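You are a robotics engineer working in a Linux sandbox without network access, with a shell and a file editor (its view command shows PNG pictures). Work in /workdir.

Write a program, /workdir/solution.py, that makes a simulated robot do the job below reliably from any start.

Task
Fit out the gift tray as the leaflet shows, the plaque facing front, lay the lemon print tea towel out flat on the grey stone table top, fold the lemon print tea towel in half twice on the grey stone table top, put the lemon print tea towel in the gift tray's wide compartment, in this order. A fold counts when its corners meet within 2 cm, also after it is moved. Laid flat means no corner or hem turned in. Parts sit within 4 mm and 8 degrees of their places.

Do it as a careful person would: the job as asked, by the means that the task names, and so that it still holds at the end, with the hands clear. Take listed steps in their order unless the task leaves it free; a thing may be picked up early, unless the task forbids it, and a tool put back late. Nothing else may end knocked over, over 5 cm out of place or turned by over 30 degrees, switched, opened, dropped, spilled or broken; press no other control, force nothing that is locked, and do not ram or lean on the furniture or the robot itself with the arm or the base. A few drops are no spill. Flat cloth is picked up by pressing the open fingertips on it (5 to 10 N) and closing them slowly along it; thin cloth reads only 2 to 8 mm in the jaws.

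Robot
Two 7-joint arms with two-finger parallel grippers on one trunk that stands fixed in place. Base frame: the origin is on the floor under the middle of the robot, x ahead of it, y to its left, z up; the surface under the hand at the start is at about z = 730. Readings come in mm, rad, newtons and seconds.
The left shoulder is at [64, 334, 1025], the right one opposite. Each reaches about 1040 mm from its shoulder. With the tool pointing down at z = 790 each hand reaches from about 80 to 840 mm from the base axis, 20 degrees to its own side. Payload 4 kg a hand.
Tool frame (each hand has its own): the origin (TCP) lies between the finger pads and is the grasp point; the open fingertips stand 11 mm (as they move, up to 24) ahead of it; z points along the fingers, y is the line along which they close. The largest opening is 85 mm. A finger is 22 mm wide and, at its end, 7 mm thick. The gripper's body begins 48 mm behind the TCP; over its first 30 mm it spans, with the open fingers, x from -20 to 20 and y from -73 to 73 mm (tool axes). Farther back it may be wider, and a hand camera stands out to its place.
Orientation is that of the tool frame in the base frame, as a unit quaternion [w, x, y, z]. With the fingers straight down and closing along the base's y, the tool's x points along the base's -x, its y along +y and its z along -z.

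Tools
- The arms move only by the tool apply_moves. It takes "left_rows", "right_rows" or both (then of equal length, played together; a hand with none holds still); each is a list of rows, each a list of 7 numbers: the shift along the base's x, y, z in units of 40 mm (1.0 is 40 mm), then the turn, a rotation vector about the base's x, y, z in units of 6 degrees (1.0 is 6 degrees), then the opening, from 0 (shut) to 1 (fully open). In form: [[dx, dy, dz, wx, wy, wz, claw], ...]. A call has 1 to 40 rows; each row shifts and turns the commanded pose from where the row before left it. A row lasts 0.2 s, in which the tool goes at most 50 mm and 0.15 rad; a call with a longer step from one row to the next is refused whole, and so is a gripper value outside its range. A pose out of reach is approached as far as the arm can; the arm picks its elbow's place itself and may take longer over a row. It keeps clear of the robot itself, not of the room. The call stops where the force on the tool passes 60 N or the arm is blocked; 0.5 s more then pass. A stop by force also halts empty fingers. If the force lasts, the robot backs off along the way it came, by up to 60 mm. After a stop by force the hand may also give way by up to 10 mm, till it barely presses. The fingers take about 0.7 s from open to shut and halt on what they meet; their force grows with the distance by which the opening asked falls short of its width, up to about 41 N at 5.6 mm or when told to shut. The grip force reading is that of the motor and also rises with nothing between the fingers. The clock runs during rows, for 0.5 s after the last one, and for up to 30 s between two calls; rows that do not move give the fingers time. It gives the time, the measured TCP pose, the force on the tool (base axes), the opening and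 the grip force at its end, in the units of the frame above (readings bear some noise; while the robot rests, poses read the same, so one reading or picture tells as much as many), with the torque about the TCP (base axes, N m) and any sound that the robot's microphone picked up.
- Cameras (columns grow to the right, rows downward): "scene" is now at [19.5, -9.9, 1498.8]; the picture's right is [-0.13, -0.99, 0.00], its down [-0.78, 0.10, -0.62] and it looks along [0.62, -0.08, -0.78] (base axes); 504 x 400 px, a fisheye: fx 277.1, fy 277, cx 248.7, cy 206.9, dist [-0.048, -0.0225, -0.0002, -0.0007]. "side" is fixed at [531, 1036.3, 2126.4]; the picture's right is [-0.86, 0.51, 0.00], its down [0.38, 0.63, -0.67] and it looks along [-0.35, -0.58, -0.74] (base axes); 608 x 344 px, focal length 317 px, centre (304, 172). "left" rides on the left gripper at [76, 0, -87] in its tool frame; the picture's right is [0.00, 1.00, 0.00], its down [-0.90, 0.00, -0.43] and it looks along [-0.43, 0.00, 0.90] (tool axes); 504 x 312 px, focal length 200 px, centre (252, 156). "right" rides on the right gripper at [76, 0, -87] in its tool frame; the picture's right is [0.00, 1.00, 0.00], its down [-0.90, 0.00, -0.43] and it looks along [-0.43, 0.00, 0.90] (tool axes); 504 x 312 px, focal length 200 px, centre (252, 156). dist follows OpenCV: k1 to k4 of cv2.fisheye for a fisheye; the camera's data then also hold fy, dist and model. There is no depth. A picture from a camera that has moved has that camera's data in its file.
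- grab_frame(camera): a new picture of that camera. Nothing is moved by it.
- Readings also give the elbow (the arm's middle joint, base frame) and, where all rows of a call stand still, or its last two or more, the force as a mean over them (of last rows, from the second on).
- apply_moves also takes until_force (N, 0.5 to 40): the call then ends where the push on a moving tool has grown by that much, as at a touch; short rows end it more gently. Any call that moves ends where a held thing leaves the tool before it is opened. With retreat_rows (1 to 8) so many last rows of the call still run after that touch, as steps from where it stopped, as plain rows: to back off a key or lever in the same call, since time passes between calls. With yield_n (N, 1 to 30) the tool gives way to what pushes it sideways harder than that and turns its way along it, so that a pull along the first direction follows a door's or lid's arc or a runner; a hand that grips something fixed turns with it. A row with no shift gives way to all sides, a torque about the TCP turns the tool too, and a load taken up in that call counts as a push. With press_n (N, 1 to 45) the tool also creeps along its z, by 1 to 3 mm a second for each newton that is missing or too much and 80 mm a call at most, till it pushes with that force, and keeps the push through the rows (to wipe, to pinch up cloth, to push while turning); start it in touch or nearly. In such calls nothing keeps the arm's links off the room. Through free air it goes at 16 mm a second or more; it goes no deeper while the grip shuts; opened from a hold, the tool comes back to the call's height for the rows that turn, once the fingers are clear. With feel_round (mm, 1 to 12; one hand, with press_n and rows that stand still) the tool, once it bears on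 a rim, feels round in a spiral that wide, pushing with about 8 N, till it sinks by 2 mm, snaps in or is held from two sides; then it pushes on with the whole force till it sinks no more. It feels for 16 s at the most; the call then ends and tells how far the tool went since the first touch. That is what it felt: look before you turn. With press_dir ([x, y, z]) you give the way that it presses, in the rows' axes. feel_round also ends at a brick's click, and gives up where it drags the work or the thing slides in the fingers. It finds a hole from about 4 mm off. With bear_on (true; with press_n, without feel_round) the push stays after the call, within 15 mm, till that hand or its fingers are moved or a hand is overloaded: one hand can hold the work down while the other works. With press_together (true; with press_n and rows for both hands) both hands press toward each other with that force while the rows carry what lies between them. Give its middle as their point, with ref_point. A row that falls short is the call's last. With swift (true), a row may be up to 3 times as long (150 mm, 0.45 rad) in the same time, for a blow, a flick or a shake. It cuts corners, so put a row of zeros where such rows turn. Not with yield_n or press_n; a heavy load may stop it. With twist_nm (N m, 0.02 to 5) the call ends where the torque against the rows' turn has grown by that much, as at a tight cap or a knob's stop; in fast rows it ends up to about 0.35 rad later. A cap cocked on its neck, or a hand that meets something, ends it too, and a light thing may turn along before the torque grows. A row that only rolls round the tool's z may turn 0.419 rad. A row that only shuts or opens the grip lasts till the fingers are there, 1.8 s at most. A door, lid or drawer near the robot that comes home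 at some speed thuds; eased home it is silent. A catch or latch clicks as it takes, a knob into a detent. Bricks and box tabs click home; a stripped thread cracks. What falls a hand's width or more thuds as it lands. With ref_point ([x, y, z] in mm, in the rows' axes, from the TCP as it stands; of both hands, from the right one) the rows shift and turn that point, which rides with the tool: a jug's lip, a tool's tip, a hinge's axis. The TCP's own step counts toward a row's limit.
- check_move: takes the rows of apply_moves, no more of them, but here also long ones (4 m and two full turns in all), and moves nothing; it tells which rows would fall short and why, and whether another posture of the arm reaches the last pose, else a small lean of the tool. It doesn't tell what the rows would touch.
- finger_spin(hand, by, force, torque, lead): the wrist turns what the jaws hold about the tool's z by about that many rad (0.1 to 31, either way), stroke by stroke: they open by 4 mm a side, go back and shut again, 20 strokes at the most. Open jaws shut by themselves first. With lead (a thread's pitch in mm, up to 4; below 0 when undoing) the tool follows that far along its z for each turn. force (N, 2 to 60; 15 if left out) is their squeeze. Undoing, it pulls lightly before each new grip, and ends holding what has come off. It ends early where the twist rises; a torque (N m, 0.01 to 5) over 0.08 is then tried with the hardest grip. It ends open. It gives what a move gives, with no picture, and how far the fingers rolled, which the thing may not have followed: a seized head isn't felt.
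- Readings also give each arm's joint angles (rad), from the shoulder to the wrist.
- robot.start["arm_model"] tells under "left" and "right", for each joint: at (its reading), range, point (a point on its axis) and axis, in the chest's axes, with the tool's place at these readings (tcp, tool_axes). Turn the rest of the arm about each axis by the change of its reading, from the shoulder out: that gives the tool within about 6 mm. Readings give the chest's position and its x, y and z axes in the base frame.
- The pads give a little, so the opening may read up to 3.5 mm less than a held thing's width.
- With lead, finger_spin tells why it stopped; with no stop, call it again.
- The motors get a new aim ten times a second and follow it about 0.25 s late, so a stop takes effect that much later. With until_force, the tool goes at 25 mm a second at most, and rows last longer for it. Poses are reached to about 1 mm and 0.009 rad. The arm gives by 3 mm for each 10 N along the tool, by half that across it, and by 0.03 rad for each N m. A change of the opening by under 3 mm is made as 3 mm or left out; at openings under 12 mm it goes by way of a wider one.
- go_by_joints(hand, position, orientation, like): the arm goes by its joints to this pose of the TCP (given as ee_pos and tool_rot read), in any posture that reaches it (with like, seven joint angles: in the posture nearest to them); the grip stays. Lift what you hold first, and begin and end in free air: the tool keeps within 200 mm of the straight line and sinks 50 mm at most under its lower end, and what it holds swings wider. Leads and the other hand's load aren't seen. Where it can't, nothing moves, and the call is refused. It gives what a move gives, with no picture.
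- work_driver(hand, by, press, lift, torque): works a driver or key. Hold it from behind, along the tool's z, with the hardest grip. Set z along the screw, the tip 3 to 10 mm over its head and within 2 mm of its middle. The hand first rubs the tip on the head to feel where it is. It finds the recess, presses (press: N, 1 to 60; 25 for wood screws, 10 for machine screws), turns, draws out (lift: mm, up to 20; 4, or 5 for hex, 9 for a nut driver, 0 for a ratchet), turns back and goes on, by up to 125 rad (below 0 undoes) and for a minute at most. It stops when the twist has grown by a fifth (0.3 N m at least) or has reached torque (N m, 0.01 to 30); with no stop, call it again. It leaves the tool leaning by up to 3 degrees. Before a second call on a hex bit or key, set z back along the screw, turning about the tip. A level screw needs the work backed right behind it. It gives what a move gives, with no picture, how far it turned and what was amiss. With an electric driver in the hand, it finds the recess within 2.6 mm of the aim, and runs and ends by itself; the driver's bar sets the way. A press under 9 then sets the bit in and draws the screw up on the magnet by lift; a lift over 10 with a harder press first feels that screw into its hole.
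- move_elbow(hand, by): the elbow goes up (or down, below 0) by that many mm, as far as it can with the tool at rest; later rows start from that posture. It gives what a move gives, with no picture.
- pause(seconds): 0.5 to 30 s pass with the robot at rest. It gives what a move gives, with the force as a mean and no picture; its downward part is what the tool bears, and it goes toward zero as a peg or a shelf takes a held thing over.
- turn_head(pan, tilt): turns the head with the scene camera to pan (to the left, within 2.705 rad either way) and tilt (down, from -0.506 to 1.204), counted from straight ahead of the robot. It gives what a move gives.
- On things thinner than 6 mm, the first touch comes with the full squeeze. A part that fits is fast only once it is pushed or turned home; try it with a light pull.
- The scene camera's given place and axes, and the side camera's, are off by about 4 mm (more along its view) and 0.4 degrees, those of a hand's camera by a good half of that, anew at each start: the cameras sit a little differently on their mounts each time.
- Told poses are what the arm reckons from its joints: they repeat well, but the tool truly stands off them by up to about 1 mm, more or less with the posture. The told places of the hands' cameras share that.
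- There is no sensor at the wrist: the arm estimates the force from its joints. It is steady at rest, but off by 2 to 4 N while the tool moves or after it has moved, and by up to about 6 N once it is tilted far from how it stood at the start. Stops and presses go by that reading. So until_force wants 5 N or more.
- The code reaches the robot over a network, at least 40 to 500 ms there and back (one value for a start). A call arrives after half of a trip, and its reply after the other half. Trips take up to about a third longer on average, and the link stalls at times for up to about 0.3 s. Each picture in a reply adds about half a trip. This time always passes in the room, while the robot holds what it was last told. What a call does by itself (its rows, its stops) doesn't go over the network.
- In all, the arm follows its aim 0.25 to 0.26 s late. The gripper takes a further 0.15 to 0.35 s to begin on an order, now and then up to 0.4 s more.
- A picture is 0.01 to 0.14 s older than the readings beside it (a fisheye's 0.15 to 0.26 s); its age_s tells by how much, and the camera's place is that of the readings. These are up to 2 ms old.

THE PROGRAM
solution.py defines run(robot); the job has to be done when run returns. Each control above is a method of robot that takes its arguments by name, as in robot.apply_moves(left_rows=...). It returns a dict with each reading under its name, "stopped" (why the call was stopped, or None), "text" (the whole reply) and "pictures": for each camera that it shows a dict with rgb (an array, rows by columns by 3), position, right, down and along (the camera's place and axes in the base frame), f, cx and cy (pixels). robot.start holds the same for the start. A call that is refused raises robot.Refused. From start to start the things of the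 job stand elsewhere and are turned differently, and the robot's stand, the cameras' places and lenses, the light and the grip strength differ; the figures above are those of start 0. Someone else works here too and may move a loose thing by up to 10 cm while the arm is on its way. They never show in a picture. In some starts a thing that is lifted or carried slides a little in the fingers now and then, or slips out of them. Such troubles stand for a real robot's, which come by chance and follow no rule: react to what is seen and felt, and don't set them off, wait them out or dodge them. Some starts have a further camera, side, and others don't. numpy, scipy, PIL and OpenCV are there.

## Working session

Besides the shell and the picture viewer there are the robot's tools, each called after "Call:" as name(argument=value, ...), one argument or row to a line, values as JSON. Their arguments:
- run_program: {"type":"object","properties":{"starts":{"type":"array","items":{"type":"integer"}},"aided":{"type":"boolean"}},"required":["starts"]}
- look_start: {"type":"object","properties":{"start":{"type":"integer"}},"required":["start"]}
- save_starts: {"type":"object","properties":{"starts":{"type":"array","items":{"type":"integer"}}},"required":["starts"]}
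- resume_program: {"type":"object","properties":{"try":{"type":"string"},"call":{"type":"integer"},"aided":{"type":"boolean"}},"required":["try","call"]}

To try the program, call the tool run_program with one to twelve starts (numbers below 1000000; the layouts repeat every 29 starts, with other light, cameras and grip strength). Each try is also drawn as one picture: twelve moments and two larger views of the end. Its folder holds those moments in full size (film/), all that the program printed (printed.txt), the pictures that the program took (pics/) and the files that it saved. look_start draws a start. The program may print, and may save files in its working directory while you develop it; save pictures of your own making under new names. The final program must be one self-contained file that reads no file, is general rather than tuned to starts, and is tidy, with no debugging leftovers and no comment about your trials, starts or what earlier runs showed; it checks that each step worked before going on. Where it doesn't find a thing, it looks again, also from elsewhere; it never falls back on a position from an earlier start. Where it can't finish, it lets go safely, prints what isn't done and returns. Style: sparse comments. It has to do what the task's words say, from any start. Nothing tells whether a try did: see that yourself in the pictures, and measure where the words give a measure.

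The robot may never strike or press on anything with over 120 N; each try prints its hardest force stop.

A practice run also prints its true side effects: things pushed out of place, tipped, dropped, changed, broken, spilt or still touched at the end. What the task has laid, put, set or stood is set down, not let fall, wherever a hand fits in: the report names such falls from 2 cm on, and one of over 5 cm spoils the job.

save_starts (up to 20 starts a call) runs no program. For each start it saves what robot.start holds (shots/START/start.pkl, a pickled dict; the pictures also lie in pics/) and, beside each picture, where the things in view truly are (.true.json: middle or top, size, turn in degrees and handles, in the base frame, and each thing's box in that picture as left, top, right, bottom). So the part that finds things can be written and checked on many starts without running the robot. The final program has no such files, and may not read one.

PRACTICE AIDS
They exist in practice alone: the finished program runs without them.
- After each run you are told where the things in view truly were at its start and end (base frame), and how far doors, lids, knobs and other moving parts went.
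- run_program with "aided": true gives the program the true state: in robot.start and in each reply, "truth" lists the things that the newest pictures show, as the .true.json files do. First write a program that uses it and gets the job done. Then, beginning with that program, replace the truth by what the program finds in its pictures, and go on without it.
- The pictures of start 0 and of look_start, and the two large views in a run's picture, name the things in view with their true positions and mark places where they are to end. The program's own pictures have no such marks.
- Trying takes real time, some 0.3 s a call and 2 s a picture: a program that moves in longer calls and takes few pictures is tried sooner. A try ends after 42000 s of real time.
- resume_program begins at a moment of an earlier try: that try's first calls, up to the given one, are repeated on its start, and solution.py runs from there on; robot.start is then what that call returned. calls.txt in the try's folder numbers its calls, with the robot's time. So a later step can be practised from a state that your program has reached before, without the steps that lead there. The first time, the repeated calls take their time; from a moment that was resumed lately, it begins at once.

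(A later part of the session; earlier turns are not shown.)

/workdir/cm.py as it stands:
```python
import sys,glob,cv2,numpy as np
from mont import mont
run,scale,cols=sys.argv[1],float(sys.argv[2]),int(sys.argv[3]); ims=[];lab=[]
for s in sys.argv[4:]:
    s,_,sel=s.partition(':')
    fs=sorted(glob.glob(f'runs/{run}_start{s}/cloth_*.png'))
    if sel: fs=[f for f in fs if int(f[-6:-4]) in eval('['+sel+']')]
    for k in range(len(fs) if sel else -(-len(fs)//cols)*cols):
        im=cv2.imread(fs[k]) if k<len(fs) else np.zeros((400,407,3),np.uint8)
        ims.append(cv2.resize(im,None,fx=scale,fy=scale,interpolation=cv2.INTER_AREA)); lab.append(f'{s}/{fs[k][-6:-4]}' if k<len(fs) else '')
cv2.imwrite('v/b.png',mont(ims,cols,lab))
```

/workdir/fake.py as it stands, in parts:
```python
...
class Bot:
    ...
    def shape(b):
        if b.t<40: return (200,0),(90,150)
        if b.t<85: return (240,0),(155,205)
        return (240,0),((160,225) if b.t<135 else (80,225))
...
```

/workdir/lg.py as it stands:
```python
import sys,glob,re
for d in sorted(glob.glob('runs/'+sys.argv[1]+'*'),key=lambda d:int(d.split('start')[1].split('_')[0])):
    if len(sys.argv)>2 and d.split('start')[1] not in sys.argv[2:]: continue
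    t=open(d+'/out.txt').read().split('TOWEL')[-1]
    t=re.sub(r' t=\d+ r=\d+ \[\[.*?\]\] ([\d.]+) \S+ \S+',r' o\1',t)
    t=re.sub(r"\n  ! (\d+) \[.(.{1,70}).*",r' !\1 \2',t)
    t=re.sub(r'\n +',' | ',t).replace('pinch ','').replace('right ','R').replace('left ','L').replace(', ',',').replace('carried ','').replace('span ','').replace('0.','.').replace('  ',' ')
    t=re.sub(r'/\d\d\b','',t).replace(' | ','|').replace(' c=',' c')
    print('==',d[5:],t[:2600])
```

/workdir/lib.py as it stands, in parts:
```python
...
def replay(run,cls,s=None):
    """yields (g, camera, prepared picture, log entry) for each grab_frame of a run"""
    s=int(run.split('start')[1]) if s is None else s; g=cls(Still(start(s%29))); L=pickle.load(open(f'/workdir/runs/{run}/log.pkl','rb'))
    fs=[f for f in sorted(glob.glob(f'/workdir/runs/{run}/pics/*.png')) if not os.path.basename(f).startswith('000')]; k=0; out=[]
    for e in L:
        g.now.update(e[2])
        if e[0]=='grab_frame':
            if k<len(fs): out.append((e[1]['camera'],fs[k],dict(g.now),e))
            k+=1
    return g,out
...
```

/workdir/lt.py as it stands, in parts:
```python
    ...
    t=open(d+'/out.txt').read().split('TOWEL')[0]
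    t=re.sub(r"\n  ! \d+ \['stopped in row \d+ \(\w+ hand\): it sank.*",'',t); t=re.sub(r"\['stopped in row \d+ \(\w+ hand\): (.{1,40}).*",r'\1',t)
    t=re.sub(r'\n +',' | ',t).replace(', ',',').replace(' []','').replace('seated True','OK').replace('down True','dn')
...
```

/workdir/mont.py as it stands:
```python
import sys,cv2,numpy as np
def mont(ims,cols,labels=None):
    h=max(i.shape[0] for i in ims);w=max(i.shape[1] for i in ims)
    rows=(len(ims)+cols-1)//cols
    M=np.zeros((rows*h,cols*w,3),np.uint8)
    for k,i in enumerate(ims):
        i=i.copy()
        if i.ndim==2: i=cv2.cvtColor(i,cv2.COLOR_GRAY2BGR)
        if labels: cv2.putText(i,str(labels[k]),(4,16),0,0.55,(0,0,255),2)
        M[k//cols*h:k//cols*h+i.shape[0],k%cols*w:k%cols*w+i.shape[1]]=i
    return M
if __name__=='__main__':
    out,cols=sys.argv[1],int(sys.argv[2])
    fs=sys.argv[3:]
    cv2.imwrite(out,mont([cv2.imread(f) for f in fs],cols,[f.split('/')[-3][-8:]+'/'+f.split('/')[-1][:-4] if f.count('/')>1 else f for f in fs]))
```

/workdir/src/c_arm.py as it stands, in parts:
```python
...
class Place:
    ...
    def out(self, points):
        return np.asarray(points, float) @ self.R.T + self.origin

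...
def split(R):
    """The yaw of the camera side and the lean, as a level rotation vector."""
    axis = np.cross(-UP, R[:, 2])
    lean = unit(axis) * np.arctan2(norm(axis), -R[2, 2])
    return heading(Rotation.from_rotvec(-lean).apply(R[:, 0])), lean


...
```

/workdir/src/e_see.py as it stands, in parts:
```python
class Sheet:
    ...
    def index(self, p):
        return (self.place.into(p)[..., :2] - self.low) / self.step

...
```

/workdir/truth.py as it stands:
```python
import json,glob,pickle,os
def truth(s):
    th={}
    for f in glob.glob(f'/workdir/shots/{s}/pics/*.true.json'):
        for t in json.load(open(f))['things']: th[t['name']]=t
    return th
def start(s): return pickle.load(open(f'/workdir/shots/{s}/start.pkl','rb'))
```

```bash
cd /workdir && python lg.py 022 66 69 71 76 80 86 | sed 's/Traceback.*//; s/stopped in row//g; s/the held thing Lthe tool; the comm//g'
```

```text
== 022_start66 |slid board seen [-4.0,-7.9,.3] 455 -1 F 4|slid board seen [-6.8,-9.4,.2] 231 -1 F 3 
S1r a=.30 n=1 c238 o.3|open|R5.2/9|[4.8] 
S2l a=.24 n=0 c246 o.22|L4.4/4|[2.4,4.8] 203|[2.4,4.4] 365 taut|[2.4,4.4] 360 
S3r a=.61 n=1 c256 o.67|R.0/2
S4r a=.60 n=1 c263 o.66|R2.4|shake away [0,1]|[2.4,2.4] 317|[2.4,2.4] 346 taut|[2.4,2.4] 341 
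S5r a=.95 n=4 [306,424,301,439] [3,2,2,2] hem=1.00 c276 o.96
SPREAD True 127|R2.4 L2.4|[2.4,2.4] 263 
HANG c285 o.09|[2.4,2.4] 263 
LAID c288 o.48
S6r a=.49 n=2 c297 o.51
FOLD1 [318. 232.] [5,6,309,314,314,319]|R2.8 L2.4|[2.4,2.4] 184 
HANG c306 o.18|[2.4,2.4] 184 
LAID c309 o.27
S7r a=.30 n=2 c314 o.29
FOLD2 [203. 277.] [46,71,96,147,155,175]|slid tray seen [1.2,-.2,-.1] 247 -93 F 6 !337 Rhand out of reach,approached as far as the arm can: row 1 (row|slid tray seen [1.8,.5,.1] 107 -40 F 6|slid tray seen [2.0,.9,.2] 75 -26 F 4|slid tray seen [7.1,-5.3,4.1] 49 -24 F 4 

<run_path>.Trouble: the tray does not slide


== 022_start69 |slid board seen [-4.1,.7,-.2] 407 -11 F 2 
S1r a=.30 n=0 c187 o.28|open|R4.1|[3.7] |[3.7] 
S2r a=.35 n=0 c198 o.34|R3.3|[3.3] 
S3l a=.31 n=0 c206 o.31|L5.2/6|[4.8,3.0] 271|[4.1,3.3] 383 taut|[4.1,3.0] 378 
S4r a=.38 n=1 c216 o.44|R3.7|shake away [0,1]|[4.1,3.3] 289|[4.1,3.3] 330 taut|[4.1,3.3] 325 
S5r a=.60 n=2 c230 o.61|open|R3.3/4|[3.0] 
S6l a=.41 n=1 c237 o.36|L4.8/3|[2.2,3.0] 264|[2.2,3.0] 442|[2.2,3.0] 440 
S7r a=.49 n=3 c247 o.57|R2.2/7|shake away [1,1]|[2.2,2.2] 341|[2.2,2.2] 361|[2.2,2.2] 359 
S8r a=.38 n=1 c259 o.4
SPREAD False 273

== 022_start71 |slid board seen [-2.9,.2,.3] 451 -11 F 10|slid board seen [-3.8,.6,-.6] 226 -6 F 4 
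S1r a=.32 n=0 c203 o.32|open|R4.8/9|[3.9] |[3.9] 
S2r a=.30 n=1 c213 o.28|R3.7|[3.7] 
S3l a=.24 n=1 c220 o.19|L2.3/9|[2.3,3.7] 180|[2.3,3.7] 397 taut|[2.3,3.7] 392 
S4r a=.42 n=1 c230 o.49|R3.2/6|shake away [1,1]|[2.3,2.8] 335|[2.3,2.8] 364|[2.3,2.8] 362 
S5r a=.64 n=2 c243 o.64|R2.8/9|L5.3/7|shake away [0,1]|[2.8,2.8] 314|[2.8,2.8] 343 taut|[2.8,2.8] 338 
S6r a=.66 n=2 c257 o.65|open|R2.8/7|[2.8] 
S7l a=.36 n=2 c264 o.35|L2.8/4|[2.8,2.8] 259|[2.8,2.8] 445|[2.8,2.8] 443 
S8r a=.48 n=2 c276 o.58|R.0
S9r a=.49 n=2 c286 o.57|R4.8/4|[3.2,3.2] 185|[2.3,2.8] 192 taut|[2.3,2.8] 187 
S10r a=.62 n=2 c296 o.62|R3.2/4|shake away [1,1]|[2.3,2.1] 356|[2.3,2.1] 360|[2.3,2.1] 358 
S11r a=.40 n=1 c307 o.4
SPREAD False 344

== 022_start76 |slid board seen [-3.5,-3.4,.1] 437 0 F 4 
S1r a=.29 n=1 c294 o.3|open|R3.1|[3.1] 
S2l a=.19 n=0 c301 o.16|L5.6/6|[2.5,3.1] 117|[2.5,3.1] 294 taut|[2.5,3.1] 289 
S3r a=.36 n=2 c312 o.41|R.0
S4r a=.35 n=3 c319 o.39|R2.5|shake away [0,1]|[2.5,2.5] 257|[2.5,2.5] 329 taut|[2.5,2.5] 324 
S5r a=.66 n=2 c334 o.67|R2.8|L1.6|shake toward [1,0]|[1.6,2.8] 320|[1.6,2.8] 337 taut|[1.6,2.8] 332 
S6r a=.94 n=3 c350 o.95|R1.9|L2.5|shake away [1,1]|[2.5,1.9] 344|[2.5,1.9] 356|[2.5,1.9] 354 
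S7r a=.99 n=4 [294,444,309,447] [0,3,4,4] hem=1.00 c366 o1.0
SPREAD True 205|R3.1/4 L2.5|[2.5,2.5] 279 
HANG c375 o.08|[2.5,2.5] 279 
LAID c378 o.5
S8r a=.51 n=2 c385 o.52
FOLD1 [32. 231.] [3,8,308,310,314,316]|R2.5 L6.8|[4.3,2.5] 184 
HANG c397 o.12|[5.9,2.5] 184 
LAID c400 o.27
S9r a=.30 n=2 c405 o.3
FOLD2 [21. 268.] [46,52,89,110,150,195]|slid tray seen [.8,.2,-.3] 296 -94 F 6|slid tray seen [.9,.0,-.2] 89 -33 F 7|slid tray seen [1.1,1.2,.4] 60 -22 F 7|slid tray seen [1.8,.9,-.1] 46 -17 F 7 

<run_path>.Trouble: the tray does not slide


== 022_start80 |slid board seen [-6.6,-1.5,.7] 443 -2 F 5 
S1r a=.32 n=0 c193 o.3|open|R3.2|[2.6] |[2.6] 
S2r a=.35 n=1 c204 o.31|R.0
S3r a=.29 n=2 c212 o.31|R2.6|[2.6] 
S4l a=.20 n=1 c219 o.2|L2.6|[2.6,2.6] 172|[2.6,2.9] 293 taut|[2.6,2.9] 288 
S5r a=.43 n=1 c229 o.47|R3.8/6|[2.6,2.9] 233|[2.6,2.9] 237|[2.6,2.9] 235 
S6r a=.27 n=1 c240 o.27|put_down Trouble: no hold on a corner of the towel
S7r a=.29 n=1 c247 o.28|open|R1.6|[1.6] 
S8l a=.33 n=1 c254 o.32|L1.6/4|[1.3,1.6] 283 !259  4 (Lhand): an|carry failed a thing slips out of the fingers|[.6,1.6] 353|put_down Slipped: a thing slips out of the fingers
S9r a=.29 n=0 c267 o.3
SPREAD False 255

== 022_start86 |slid board seen [.9,2.9,.1] 432 0 F 3|slid board seen [1.7,2.6,-.5] 221 0 F 3 
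S1r a=.29 n=1 c251 o.3|open|R5.6/5|[3.1] 
S2l a=.22 n=1 c258 o.17|L2.8/9|[2.8,3.1] 152|[2.8,3.1] 406 taut|[3.1,3.1] 401 
S3r a=.47 n=1 c269 o.6|R.0/2
S4r a=.48 n=1 c277 o.59|R2.8/6|shake away [0,1]|[2.8,2.8] 293|[2.5,2.8] 333 taut|[2.0,2.8] 328 
S5r a=.94 n=3 c290 o.96|R2.8|L2.0|shake toward [1,1]|[2.0,2.8] 344|[2.0,2.8] 350|[2.0,2.8] 348 
S6r a=.97 n=3 c306 o.98|R7.6|L1.1
S7l a=.75 n=1 c316 o.94|L2.5|shake toward [1,1]|[2.5,7.6] 327|[2.5,7.6] 345 taut|[2.5,7.3] 340 
S8r a=.98 n=3 c330 o.99
SPREAD False 262|R2.5 L2.8/6|[2.8,2.5] 279 
HANG c339 o.07|[2.8,2.5] 279 
LAID c342 o.5
S9r a=.50 n=2 c351 o.51
FOLD1 [318. 232.] [2,5,310,311,312,313]|R3.9 L5.3|[5.3,3.9] 188 
HANG c361 o.06|[5.6,3.9] 188 
LAID c364 o.25
S10r a=.26 n=1 c369 o.26
FOLD2 [163. 237.] [4,5,7,13,17,19]|slid tray seen [1.3,-.5,.5] 193 -77 F 7|slid tray seen [1.9,-1.2,-.1] 112 -42 F 7|slid tray seen [1.3,-.7,.5] 82 -30 F 7|slid tray seen [1.9,-.8,.4] 62 -23 F 4 

<run_path>.Trouble: the tray does not slide
```

```bash
cd /workdir && python cm.py 022 0.6 6 58:4,5,6,8,9,11 64:5,6,9,10 65:8,9 62:4,5,7,8,9,10
```

```text
(no output)
```

View /workdir/v/b.png

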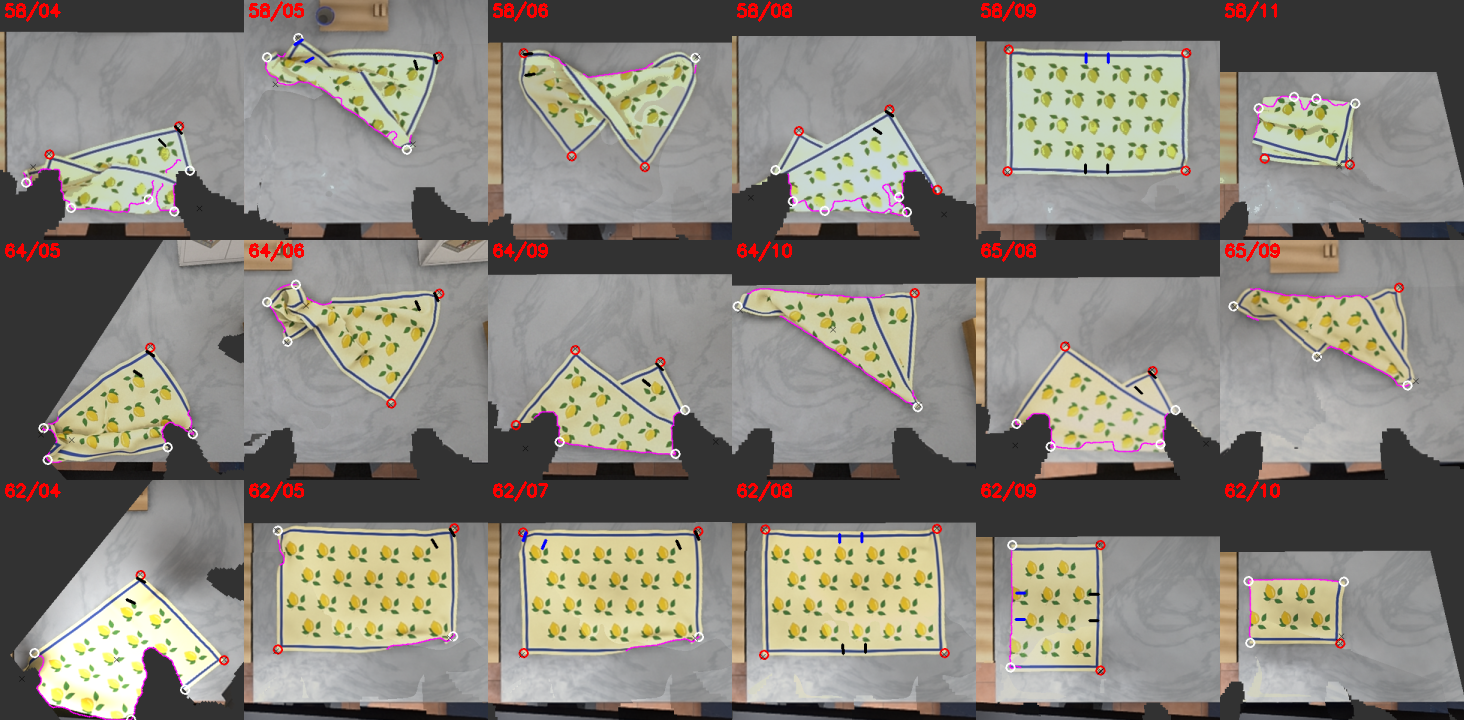

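```bash
cd /workdir && python cm.py 022 0.5 8 58:1,2,3,4 64:1,2,3,4 59:1,2,3,4 69:1,2,3,4 61:1,2,3 66:1,2,3 86:1,2 71:3,4,5,6,8,9,10 86:3 76:1,2,3,5 80:3,4,5,6
```

```text
(no output)
```

View /workdir/v/b.png

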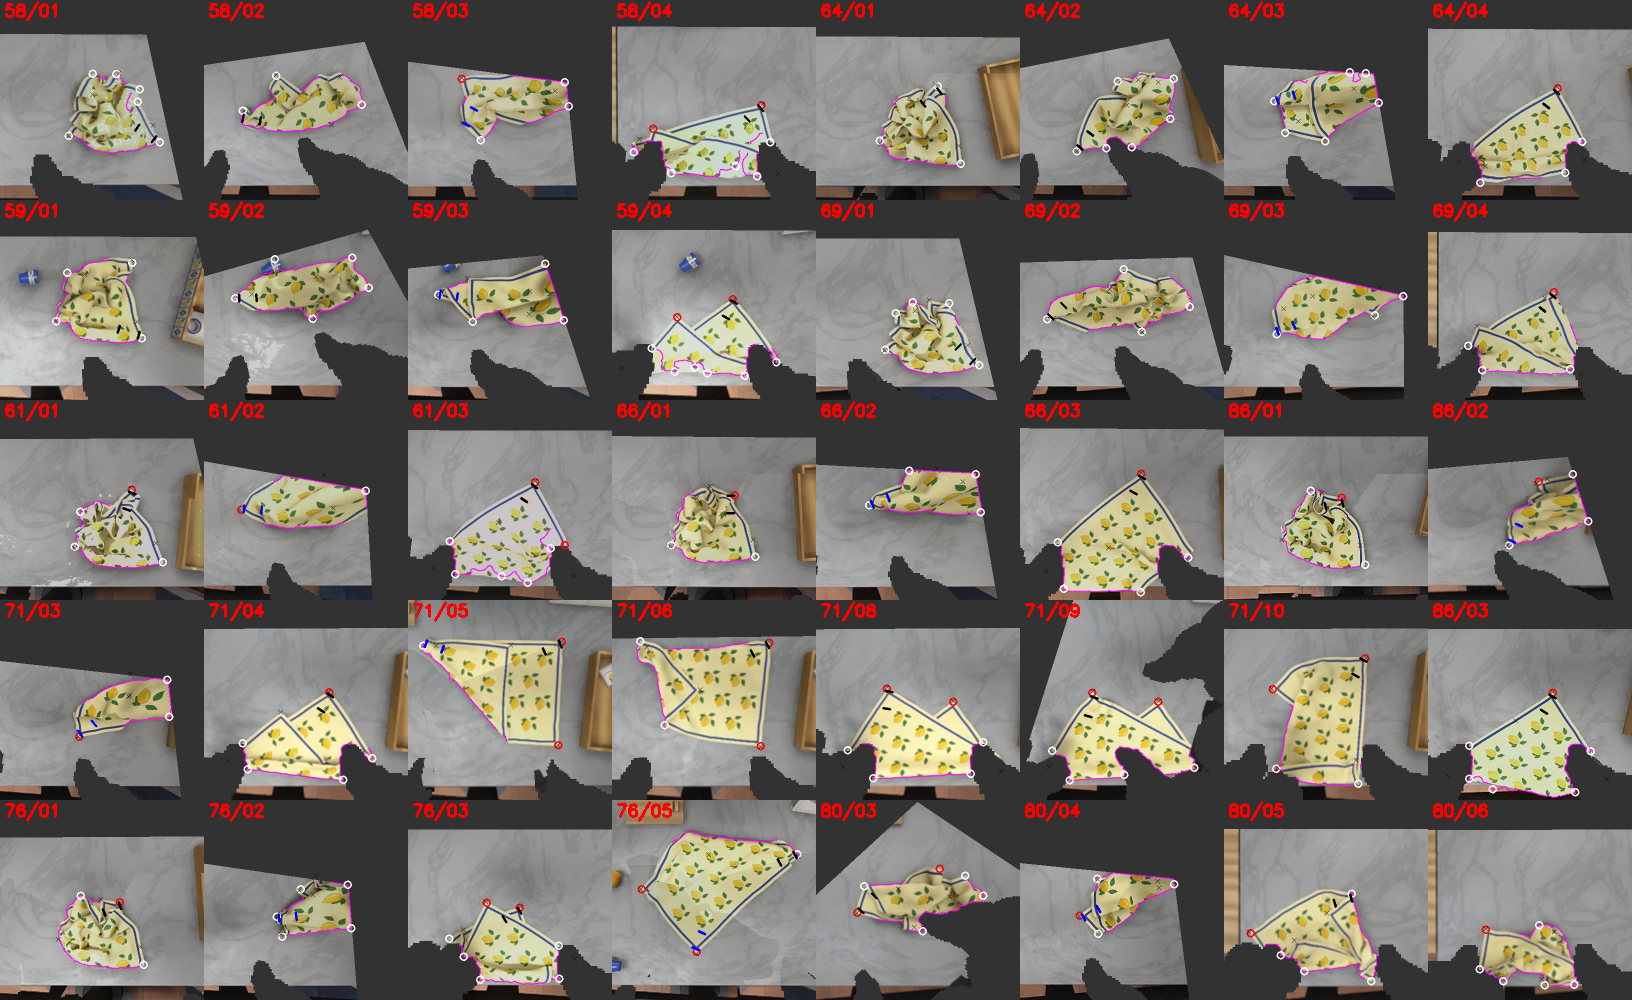

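```bash
cd /workdir && for s in 58 62 66 76 86; do echo == $s; grep -A7 FOLD1 runs/022_start$s/out.txt | grep -E "HANG|LAID|^S" | sed 's/ t=.*r=[0-9]*//'; done; cat > hv.py <<'E'
"""hv.py RUN cols scale start:k,k : pictures at the k-th HANG/LAID events (scene hang, scene laid, right laid)"""
import sys,re
from lib import *
ims=[];lab=[]; sc=float(sys.argv[3])
for a in sys.argv[4:]:
    s,sel=a.split(':'); d=glob.glob(f'runs/{sys.argv[1]}_start{s}*')[0]; L=pickle.load(open(d+'/log.pkl','rb'))
    fs=sorted([f for f in glob.glob(d+'/pics/*.png') if not os.path.basename(f).startswith('000')],key=lambda f:int(os.path.basename(f).split('_')[0]))
    idx=[i+1 for i,e in enumerate(L) if e[0]=='grab_frame']; H=[int(c) for c in re.findall(r'HANG c=(\d+)',open(d+'/out.txt').read())]
    for k in eval('['+sel+']'):
        j=idx.index(H[k])
        for f in fs[j:j+3]:
            im=cv2.imread(f); h,w=im.shape[:2]
            if 'scene' in f: im=im[h//2-62:h//2+62,w//2-80:w//2+80]
            else: im=im[:,51:453]
            ims.append(cv2.resize(im,(int(400*sc),int(310*sc)),interpolation=cv2.INTER_CUBIC)); lab.append(f'{s}/{k}')
cv2.imwrite('v/a.png',mont(ims,int(sys.argv[2]),lab))
E
python hv.py 022 6 0.68 58:1,2 62:1 86:1 66:1 76:1; python cm.py 022 0.62 6 58:10,11 66:6,7 76:8,9 
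```

```text
== 58
HANG c=293 [[72, 342, 44], [72, 343, 53], [86, 309, 49], [84, 312, 43]] 0.09 4.3 4.3
LAID c=296 [[150, 340, 4], [154, 339, 6], [165, 311, 1], [149, 313, 2]] 0.25 5.2 4.9
S11r a=0.25 n=2 c=303 [[144, 343, 4], [148, 342, 6], [159, 314, 1], [143, 316, 2]] 0.27 85.1 85.1
== 62
HANG c=296 [[92, 340, 42], [86, 348, 38], [72, 342, 38], [56, 341, 46]] 0.06 4.8 4.4
LAID c=299 [[167, 337, 1], [152, 345, 1], [150, 341, 3], [150, 340, 5]] 0.24 5.5 4.8
S10r a=0.26 n=1 c=306 [[168, 337, 1], [154, 345, 1], [151, 340, 2], [150, 340, 5]] 0.26 84.7 85.1
== 66
HANG c=306 [[111, 22, 46], [203, 153, 1], [66, 92, 1], [82, 27, 46]] 0.18 2.4 2.4
LAID c=309 [[199, 31, 1], [277, 163, 1], [131, 102, 1], [151, 33, 3]] 0.27 2.4 2.4
S7r a=0.30 n=2 c=314 [[203, 32, 1], [273, 161, 1], [132, 98, 1], [156, 31, 3]] 0.29 85.2 85.2
== 76
HANG c=397 [[88, 76, 44], [120, 156, 1], [65, 190, 1], [58, 111, 51]] 0.12 4.3 2.5
LAID c=400 [[190, 65, 6], [159, 152, 1], [90, 237, 1], [159, 100, 1]] 0.27 5.9 2.5
S9r a=0.30 n=2 c=405 [[183, 67, 7], [159, 152, 1], [89, 237, 1], [152, 101, 1]] 0.3 85.2 85.2
== 86
HANG c=361 [[83, 211, 41], [84, 214, 45], [60, 210, 43], [65, 210, 41]] 0.06 5.3 3.9
LAID c=364 [[154, 213, 1], [167, 217, 1], [148, 214, 5], [150, 213, 2]] 0.25 5.6 3.9
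S10r a=0.26 n=1 c=369 [[155, 213, 1], [168, 217, 1], [150, 214, 6], [151, 212, 2]] 0.26 85.1 85.1
```

View /workdir/v/a.png

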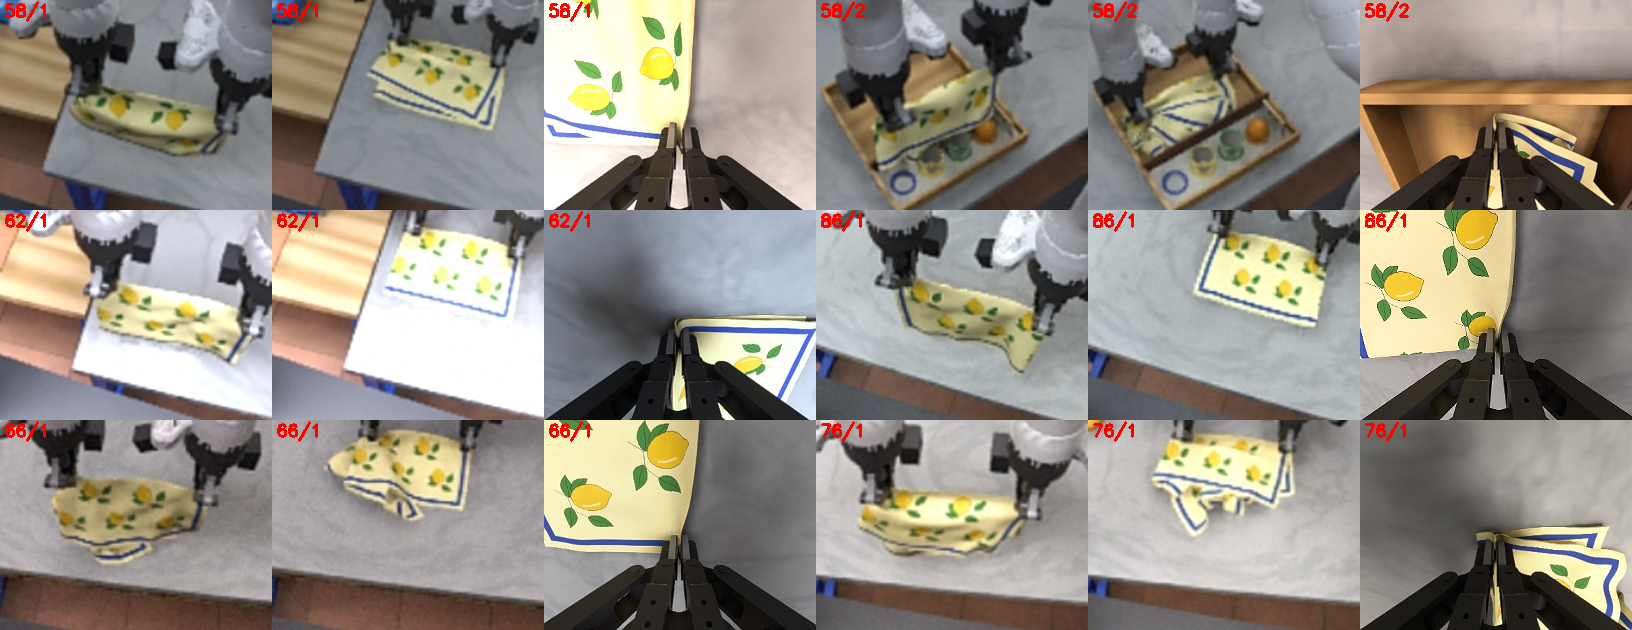

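View /workdir/v/b.png

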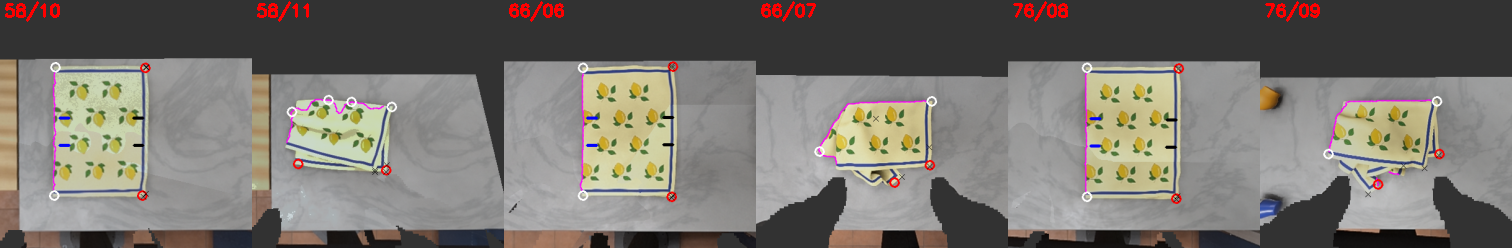

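```bash
cd /workdir && cat src/h_parts.py; cat > cp.py <<'E'
"""cp.py RUN cols scale start:call,call : the last picture at or before these calls"""
import sys
from lib import *
ims=[];lab=[]; sc=float(sys.argv[3])
for a in sys.argv[4:]:
    s,sel=a.split(':'); d=glob.glob(f'runs/{sys.argv[1]}_start{s}*')[0]; L=pickle.load(open(d+'/log.pkl','rb'))
    fs=sorted([f for f in glob.glob(d+'/pics/*.png') if not os.path.basename(f).startswith('000')],key=lambda f:int(os.path.basename(f).split('_')[0]))
    idx=np.array([i+1 for i,e in enumerate(L) if e[0]=='grab_frame'])
    for c in eval('['+sel+']'):
        j=np.flatnonzero(idx<=c)[-1]; ims.append(cv2.resize(cv2.imread(fs[j]),(int(504*sc),int(312*sc)),interpolation=cv2.INTER_AREA)); lab.append(f'{s}/c{idx[j]}')
cv2.imwrite('v/a.png',mont(ims,int(sys.argv[2]),lab))
E
python cp.py 022 3 1 58:154,156 59:90 76:141 71:83,70
```

```text
FITS = "right"
SLIDE, SPIN, FREE = (0, 1), (0, 1, 5), (0, 1, 2, 3, 4, 5)


def ranked(scored):
    return sorted(scored, key=lambda pair: -pair[1])


def lathe(*profile):
    """Pieces (corner points, coloured) of a turned body, from rows of (height, radius, coloured above)."""
    circles = [(np.array([at(r * direction(a), z) for a in range(0, 360, 15)]), shown) for z, r, shown in profile]
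    return [(np.vstack([a, b]), shown) for (a, shown), (b, _) in zip(circles, circles[1:])]


def painted(canvas, pic, corner, place, pieces):
    """Draws convex pieces, the nearest last, on a cut-out of a picture that is three times enlarged."""
    canvas, eye = canvas.copy(), place.into(pic["position"])[2]
    uv = (project(pic, place.out([points for points, _ in pieces])) - corner) * 3 + 1
    for k in np.argsort([-abs(points[:, 2].mean() - eye) for points, _ in pieces]):
        cv2.fillConvexPoly(canvas, cv2.convexHull(np.round(16 * uv[k].clip(-3000, 3000)).astype(np.int32)), pieces[k][1], shift=4)
    return canvas


def plaque_print():
    """Spots on the plaque's face and their colours: a lemon, leaves and a word within a dark border."""
    y, z = grid_of(np.arange(-29, 29.5), np.arange(-16, 29.5)).T
    colours = np.tile([1.0, 0.95, 0.85], (len(y), 1))
    green, yellow = (0.2, 0.45, 0.15), (1.0, 0.85, 0.15)
    for a, b, wide, high, colour in ((-11.5, 7.5, 4, 7, green), (-9.5, 24, 6, 4, green), (9.5, 17, 5, 6, green),
                                     (3.3, 9.5, 7.5, 11.5, yellow), (0, -10, 19, 3, (0.7, 0.68, 0.68))):
        colours[np.hypot((y - a) / wide, (z - b) / high) < 1] = colour
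    colours[np.maximum(abs(y), z) == 28] = (0.2, 0.2, 0.4)
    colours = ndimage.gaussian_filter(colours.reshape(59, -1, 3), (0.8, 1.3, 0)).reshape(-1, 3)
    return np.c_[0 * y + 2, y, z], colours - colours.mean(0)


class Part:
    """A thing that goes into the tray. Its frame is at its middle, with z up and a plate's face toward x."""

    enough = 0.77
    patches = [(False, (0, 0, 24)), (False, (0, 0, 10)), (True, (0, 0, 0)), (True, (0, 0, -11))]

    def __init__(self, name, colour, half, pieces, grip, seat, seat_yaw=0, lying=90, sunk=(8, INSERT_TOP)):
        self.name, self.colour, self.half, self.pieces = name, colour, np.array(half, float), pieces
        self.grip, self.seat, self.seat_yaw, self.lying = grip * UP, at(seat, sunk[0] + half[2]), seat_yaw, lying
        self.round, self.depth = half[0] == half[1], sunk[1] - sunk[0]
        self.corners = grid_of(*[(-1, 1)] * 3) * self.half

    def resting(self, ground, yaw, lying=False):
        return Place(ground + min(self.half[0], 19.3) * UP, yaw, self.lying) if lying else Place(ground + self.half[2] * UP, yaw)

    def solid(self, place):
        if self.round and place.tilt < 10:
            return post(place.origin, self.half[0], self.half[2])
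        return box(place, -self.half, self.half)

    def across(self, side):
        return 2 * self.half[0 if side % 180 else 1]

    def likeness(self, pic):
        if self.colour not in pic:
            pic[self.colour] = likeness(pic["colour"], self.colour) * pic["free"]
        return pic[self.colour]

    def judge(self, pic, near, tray):
        """A score, up to 1, for how well the part at a place close to this one explains the picture."""
        uv = project(pic, near.out(self.corners + 10 * np.sign(self.corners)))
        size = pic["free"].shape[::-1]
        low, high = np.clip(uv.min(0), 0, size).astype(int), np.clip(uv.max(0), 0, size).astype(int)
        if (high - low).min() < 4:
            return lambda place: 0.0
        seen, free = (image[low[1]:high[1], low[0]:high[0]] for image in (self.likeness(pic), pic["free"]))
        blank = np.zeros(3 * np.array(seen.shape), np.float32)
        if self.round:
            blank = painted(blank, pic, low, tray.inner(at(self.seat, INSERT_TOP)), RING) * seen.repeat(3, 0).repeat(3, 1)
        seen = cv2.GaussianBlur(seen - blank[1::3, 1::3], (0, 0), 0.9)

        def score(place):
            drawn = cv2.resize(painted(blank, pic, low, place, self.pieces) - blank, seen.shape[::-1], interpolation=cv2.INTER_AREA)
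            drawn = cv2.GaussianBlur(drawn * free, (0, 0), 0.9)
            return (drawn * seen).sum() / np.sqrt(((drawn ** 2).sum() + 1) * ((seen ** 2).sum() + 1))
        return score


class Plaque(Part):
    enough = 0.64
    patches = [(lying, (2, 3.3, 9.5)) for lying in (False, True)]
    spots, colours = plaque_print()

    def judge(self, pic, near, tray):
        def score(place):
            eye = unit(place.into(pic["position"]))
            uv = project(pic, place.out(self.spots)).astype(np.float32)[None]
            free = cv2.remap(pic["free"], uv, None, cv2.INTER_NEAREST)[0] > 0
            if eye[0] < 0.2 or free.mean() < 0.6:
                return 0.0
            seen = cv2.remap(pic["colour"], uv, None, cv2.INTER_LINEAR)[0, free]
            return float(unit((seen - seen.mean(0)).ravel()) @ unit(self.colours[free].ravel()))
        return score


RING = lathe((0, RING_RADIUS + 2, 1), (0, 14, 0), (0.1, 14, 0))
CUP = lathe((-26, 13, 1), (-14, 15, 1), (3, 18.5, 0), (19, 19.6, 1), (26, 20.3, 1)) + lathe((26, 17.3, 0), (26, 17.3, 0))
LEMON = lathe((-25, 15, 1), (-13, 16, 1), (-5, 18.7, 1), (3, 19.5, 1), (11, 17.7, 1), (18, 13, 1), (24, 5, 1))
SLAT = [(grid_of((-3, 3), (-133, 133), (-23, 23)), 1)]
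DIVIDER = Part("divider", "brown", (3, 133, 23), SLAT, 11, GROOVES, sunk=(TRAY_FLOOR, TRAY_TOP))
PLAQUE = Plaque("plaque", "yellow", (2, 30, 30), [], 22, SLOT, -90, lying=-90)
CANDLE = Part("candle", "orange", (19.5, 19.5, 25), LEMON, 6, RINGS["orange"])
CUPS = [Part(colour + " cup", colour, (20.3, 20.3, 26), CUP, 14, RINGS[colour], lying=79) for colour in ("green", "yellow", "blue")]
PARTS = [DIVIDER, PLAQUE, CANDLE] + CUPS


class Finder(Surveyor):
    """Finds the parts, standing or lying."""

    def __init__(self, robot):
        super().__init__(robot)
        self.places = {}

    def note(self, part, place):
        self.places[part], self.solids[part.name] = place, [part.solid(place)]

    def seat(self, part):
        return self.tray.inner(part.seat, part.seat_yaw)

    def rest(self, part, p, yaw=0.0, lying=False):
        """Where a part over p would rest."""
        seat = self.seat(part).origin
        if norm(at(p, seat[2]) - seat) < 9 and not lying:
            return Place(at(p, seat[2]), yaw)
        board, tray = (place.into(at(p, 0))[:2] for place in (self.board, self.tray))
        if all(abs(tray) < (142, 130)):
            top = INSERT_TOP if tray[0] > 58 else TRAY_FLOOR
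        else:
            top = BOARD_TOP * all(abs(board) < BOARD_HALF + 7 * (not lying))
        return part.resting(at(p, self.floor() + top), yaw, lying)

    def fitted(self, pics, part, place, freedom=None):
        """The place near this one that explains the pictures best, and its score."""
        judges = [part.judge(pic, place, self.tray) for pic in pics]
        freedom = freedom or (SLIDE if part.round and place.tilt < 10 else SPIN)
        axes = (np.eye(6) * np.repeat([1, 57 / part.half.max()], 3))[list(freedom)]
        misfit = lambda x: -np.mean([judge(place.moved(x @ axes)) for judge in judges])
        start = min(grid_of(*[range(-6, 7, 3)] * 2) @ np.eye(2, len(axes)), key=misfit)
        simplex = start + 2.5 * np.eye(len(axes) + 1, len(axes))
        best = minimize(misfit, start, method="Nelder-Mead", options=dict(initial_simplex=simplex, xatol=0.08, fatol=1, maxfev=60 * len(axes)))
        return place.moved(best.x @ axes), -best.fun

    def guesses(self, pic, part):
        """Places at which the part would give the patches of its colour."""
        on_table = box(self.table, (0, -TABLE_HALF, 0), (640, TABLE_HALF + 20, 99))(on_level(pic, pixels(pic), self.floor() + 25)) < 0
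        mask = (part.likeness(pic) > 0.4) & on_table
        if part not in CUPS:
            mask = opened(mask, 1 + (part is CANDLE))
        for blob in blobs(near(mask, 2), 60):
            outline = cv2.convexHull(pixels(pic)[blob & mask].astype(np.float32))[:, 0]
            spot = on_level(pic, outline.mean(0), self.floor() + 25)
            for lying, patch in part.patches:
                spots = on_level(pic, outline, self.rest(part, spot, 0, lying).out(patch)[2])
                middle, sides, yaw = cv2.minAreaRect(spots[:, :2].astype(np.float32))
                yaws = [yaw + 90 * (sides[0] > sides[1])] if part is DIVIDER else range(0, 360, 360 if part.round and not lying else 20)
                if max(sides) > 0.45 * part.half.max():
                    places = [self.rest(part, middle, yaw, lying) for yaw in yaws]
                    yield [place.moved(np.r_[at(-place.R @ patch, 0), 0, 0, 0]) for place in places]

    def sightings(self, pic, part):
        """Places at which the part may rest, with their scores, the likeliest first. The towel's lemons resemble a lying yellow cup."""
        found = []
        for places in self.guesses(pic, part):
            judge = part.judge(pic, places[0], self.tray)
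            found.append(ranked((place, judge(place)) for place in places)[0])
        found = [self.fitted([pic], part, place) for place, _ in ranked(found)[:10]]
        return ranked((place, score - 0.15 * (part is CUPS[1] and place.tilt > 45)) for place, score in found)

    def take_stock(self, pic, parts):
        for part in parts:
            for place, score in self.sightings(pic, part)[:1] if part.round else ():
                if score > part.enough:
                    self.note(part, place)

    def peer(self, part, place, eye):
        """From two slanting close looks, the place of a part that may lean or lie on something, and its score."""
        facing = part is PLAQUE and place.tilt < 45
        middle = place.yaw + 180 if facing else self.arm[FITS].azimuth(place.origin)
        swings = np.array([70, 50, 90, 30, 110, 10, -20]) / (1 + facing)
        pics = [self.look(FITS, place.origin, 210, middle + side * swings, 52 if facing else 30) for side in (-1, 1)]
        turned = [place.R]
        if part is not PLAQUE:
            turned += [Place(UP, place.yaw + yaw, tilt).R for tilt in range(0, 181, 20) for yaw in range(0, 360, 30 if part.round else 360)]
        found, ray = [], (eye - place.origin) / (eye - place.origin)[2]
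        for rise in range(-16, 49, 8):
            places = [Place(place.origin + rise * ray, 0, R=R) for R in turned]
            judges = [part.judge(pic, places[0], self.tray) for pic in pics]
            found += ranked((each, sum(judge(each) for judge in judges)) for each in places)[:2]
        place, score = ranked(self.fitted(pics, part, each, FREE) for each, _ in ranked(found)[:5])[0]
        yaws = [place.yaw, place.yaw + 180, heading(place.R[:, 2]), heading(-place.R[:, 2])]
        rests = [self.rest(part, place.origin, yaw, place.tilt > 45) for yaw in yaws]
        return ranked([(place, score - 0.03)] + [self.fitted(pics, part, each) for each in rests])[0]

    def suspects(self, part, last):
        """Where the part may be, each with the place it was seen from: near its last place first, then all over the table."""
        if part is PLAQUE:
            yield self.places[part], self.places[part].origin + UP
        u, v, _ = np.clip(self.table.into(last), [170, -380, 0], [380, 420, 0])
        for spot in ((v, u), (330, 200), (60, 200), (-200, 200), (-400, 200), (480, 250), (150, 420), (-150, 420)):
            with suppress(Trouble):
                pic = self.overview(*spot, 80 * ramp(spot[0], -400, 0))
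                yield from [(place, pic["position"]) for place, score in self.sightings(pic, part)[:3] if score > 0.68 * part.enough]

    def locate(self, part, last):
        tried = []
        for place, eye in self.suspects(part, last):
            if all(norm(place.origin - spot) > 20 for spot in tried):
                tried.append(place.origin)
                with suppress(Trouble):
                    place, score = self.peer(part, place, eye)
                    if score > part.enough:
                        return self.note(part, place)
        raise Lost(f"the {part.name} is not to be seen")

    def confirmed(self, pic, part, place, within=9.0):
        """The place of a part as a close picture shows it; None if it isn't about there."""
        found, score = self.fitted([pic], part, place)
        return found if score > 0.77 * part.enough and norm(found.origin - place.origin) < within else None

    def centred(self, pic, place):
        """The standing divider, shifted along its length till it lies between the ends of its top edge."""
        ends = np.array([[0, 1, 0], [0, -1, 0]])
        offsets, clear = falls(pic, -pic["colour"][..., 1], place.out((ends + UP) * DIVIDER.half), ends @ place.R.T, 9)
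        return place.inner(offsets @ ends / 2) if clear.all() else place
```

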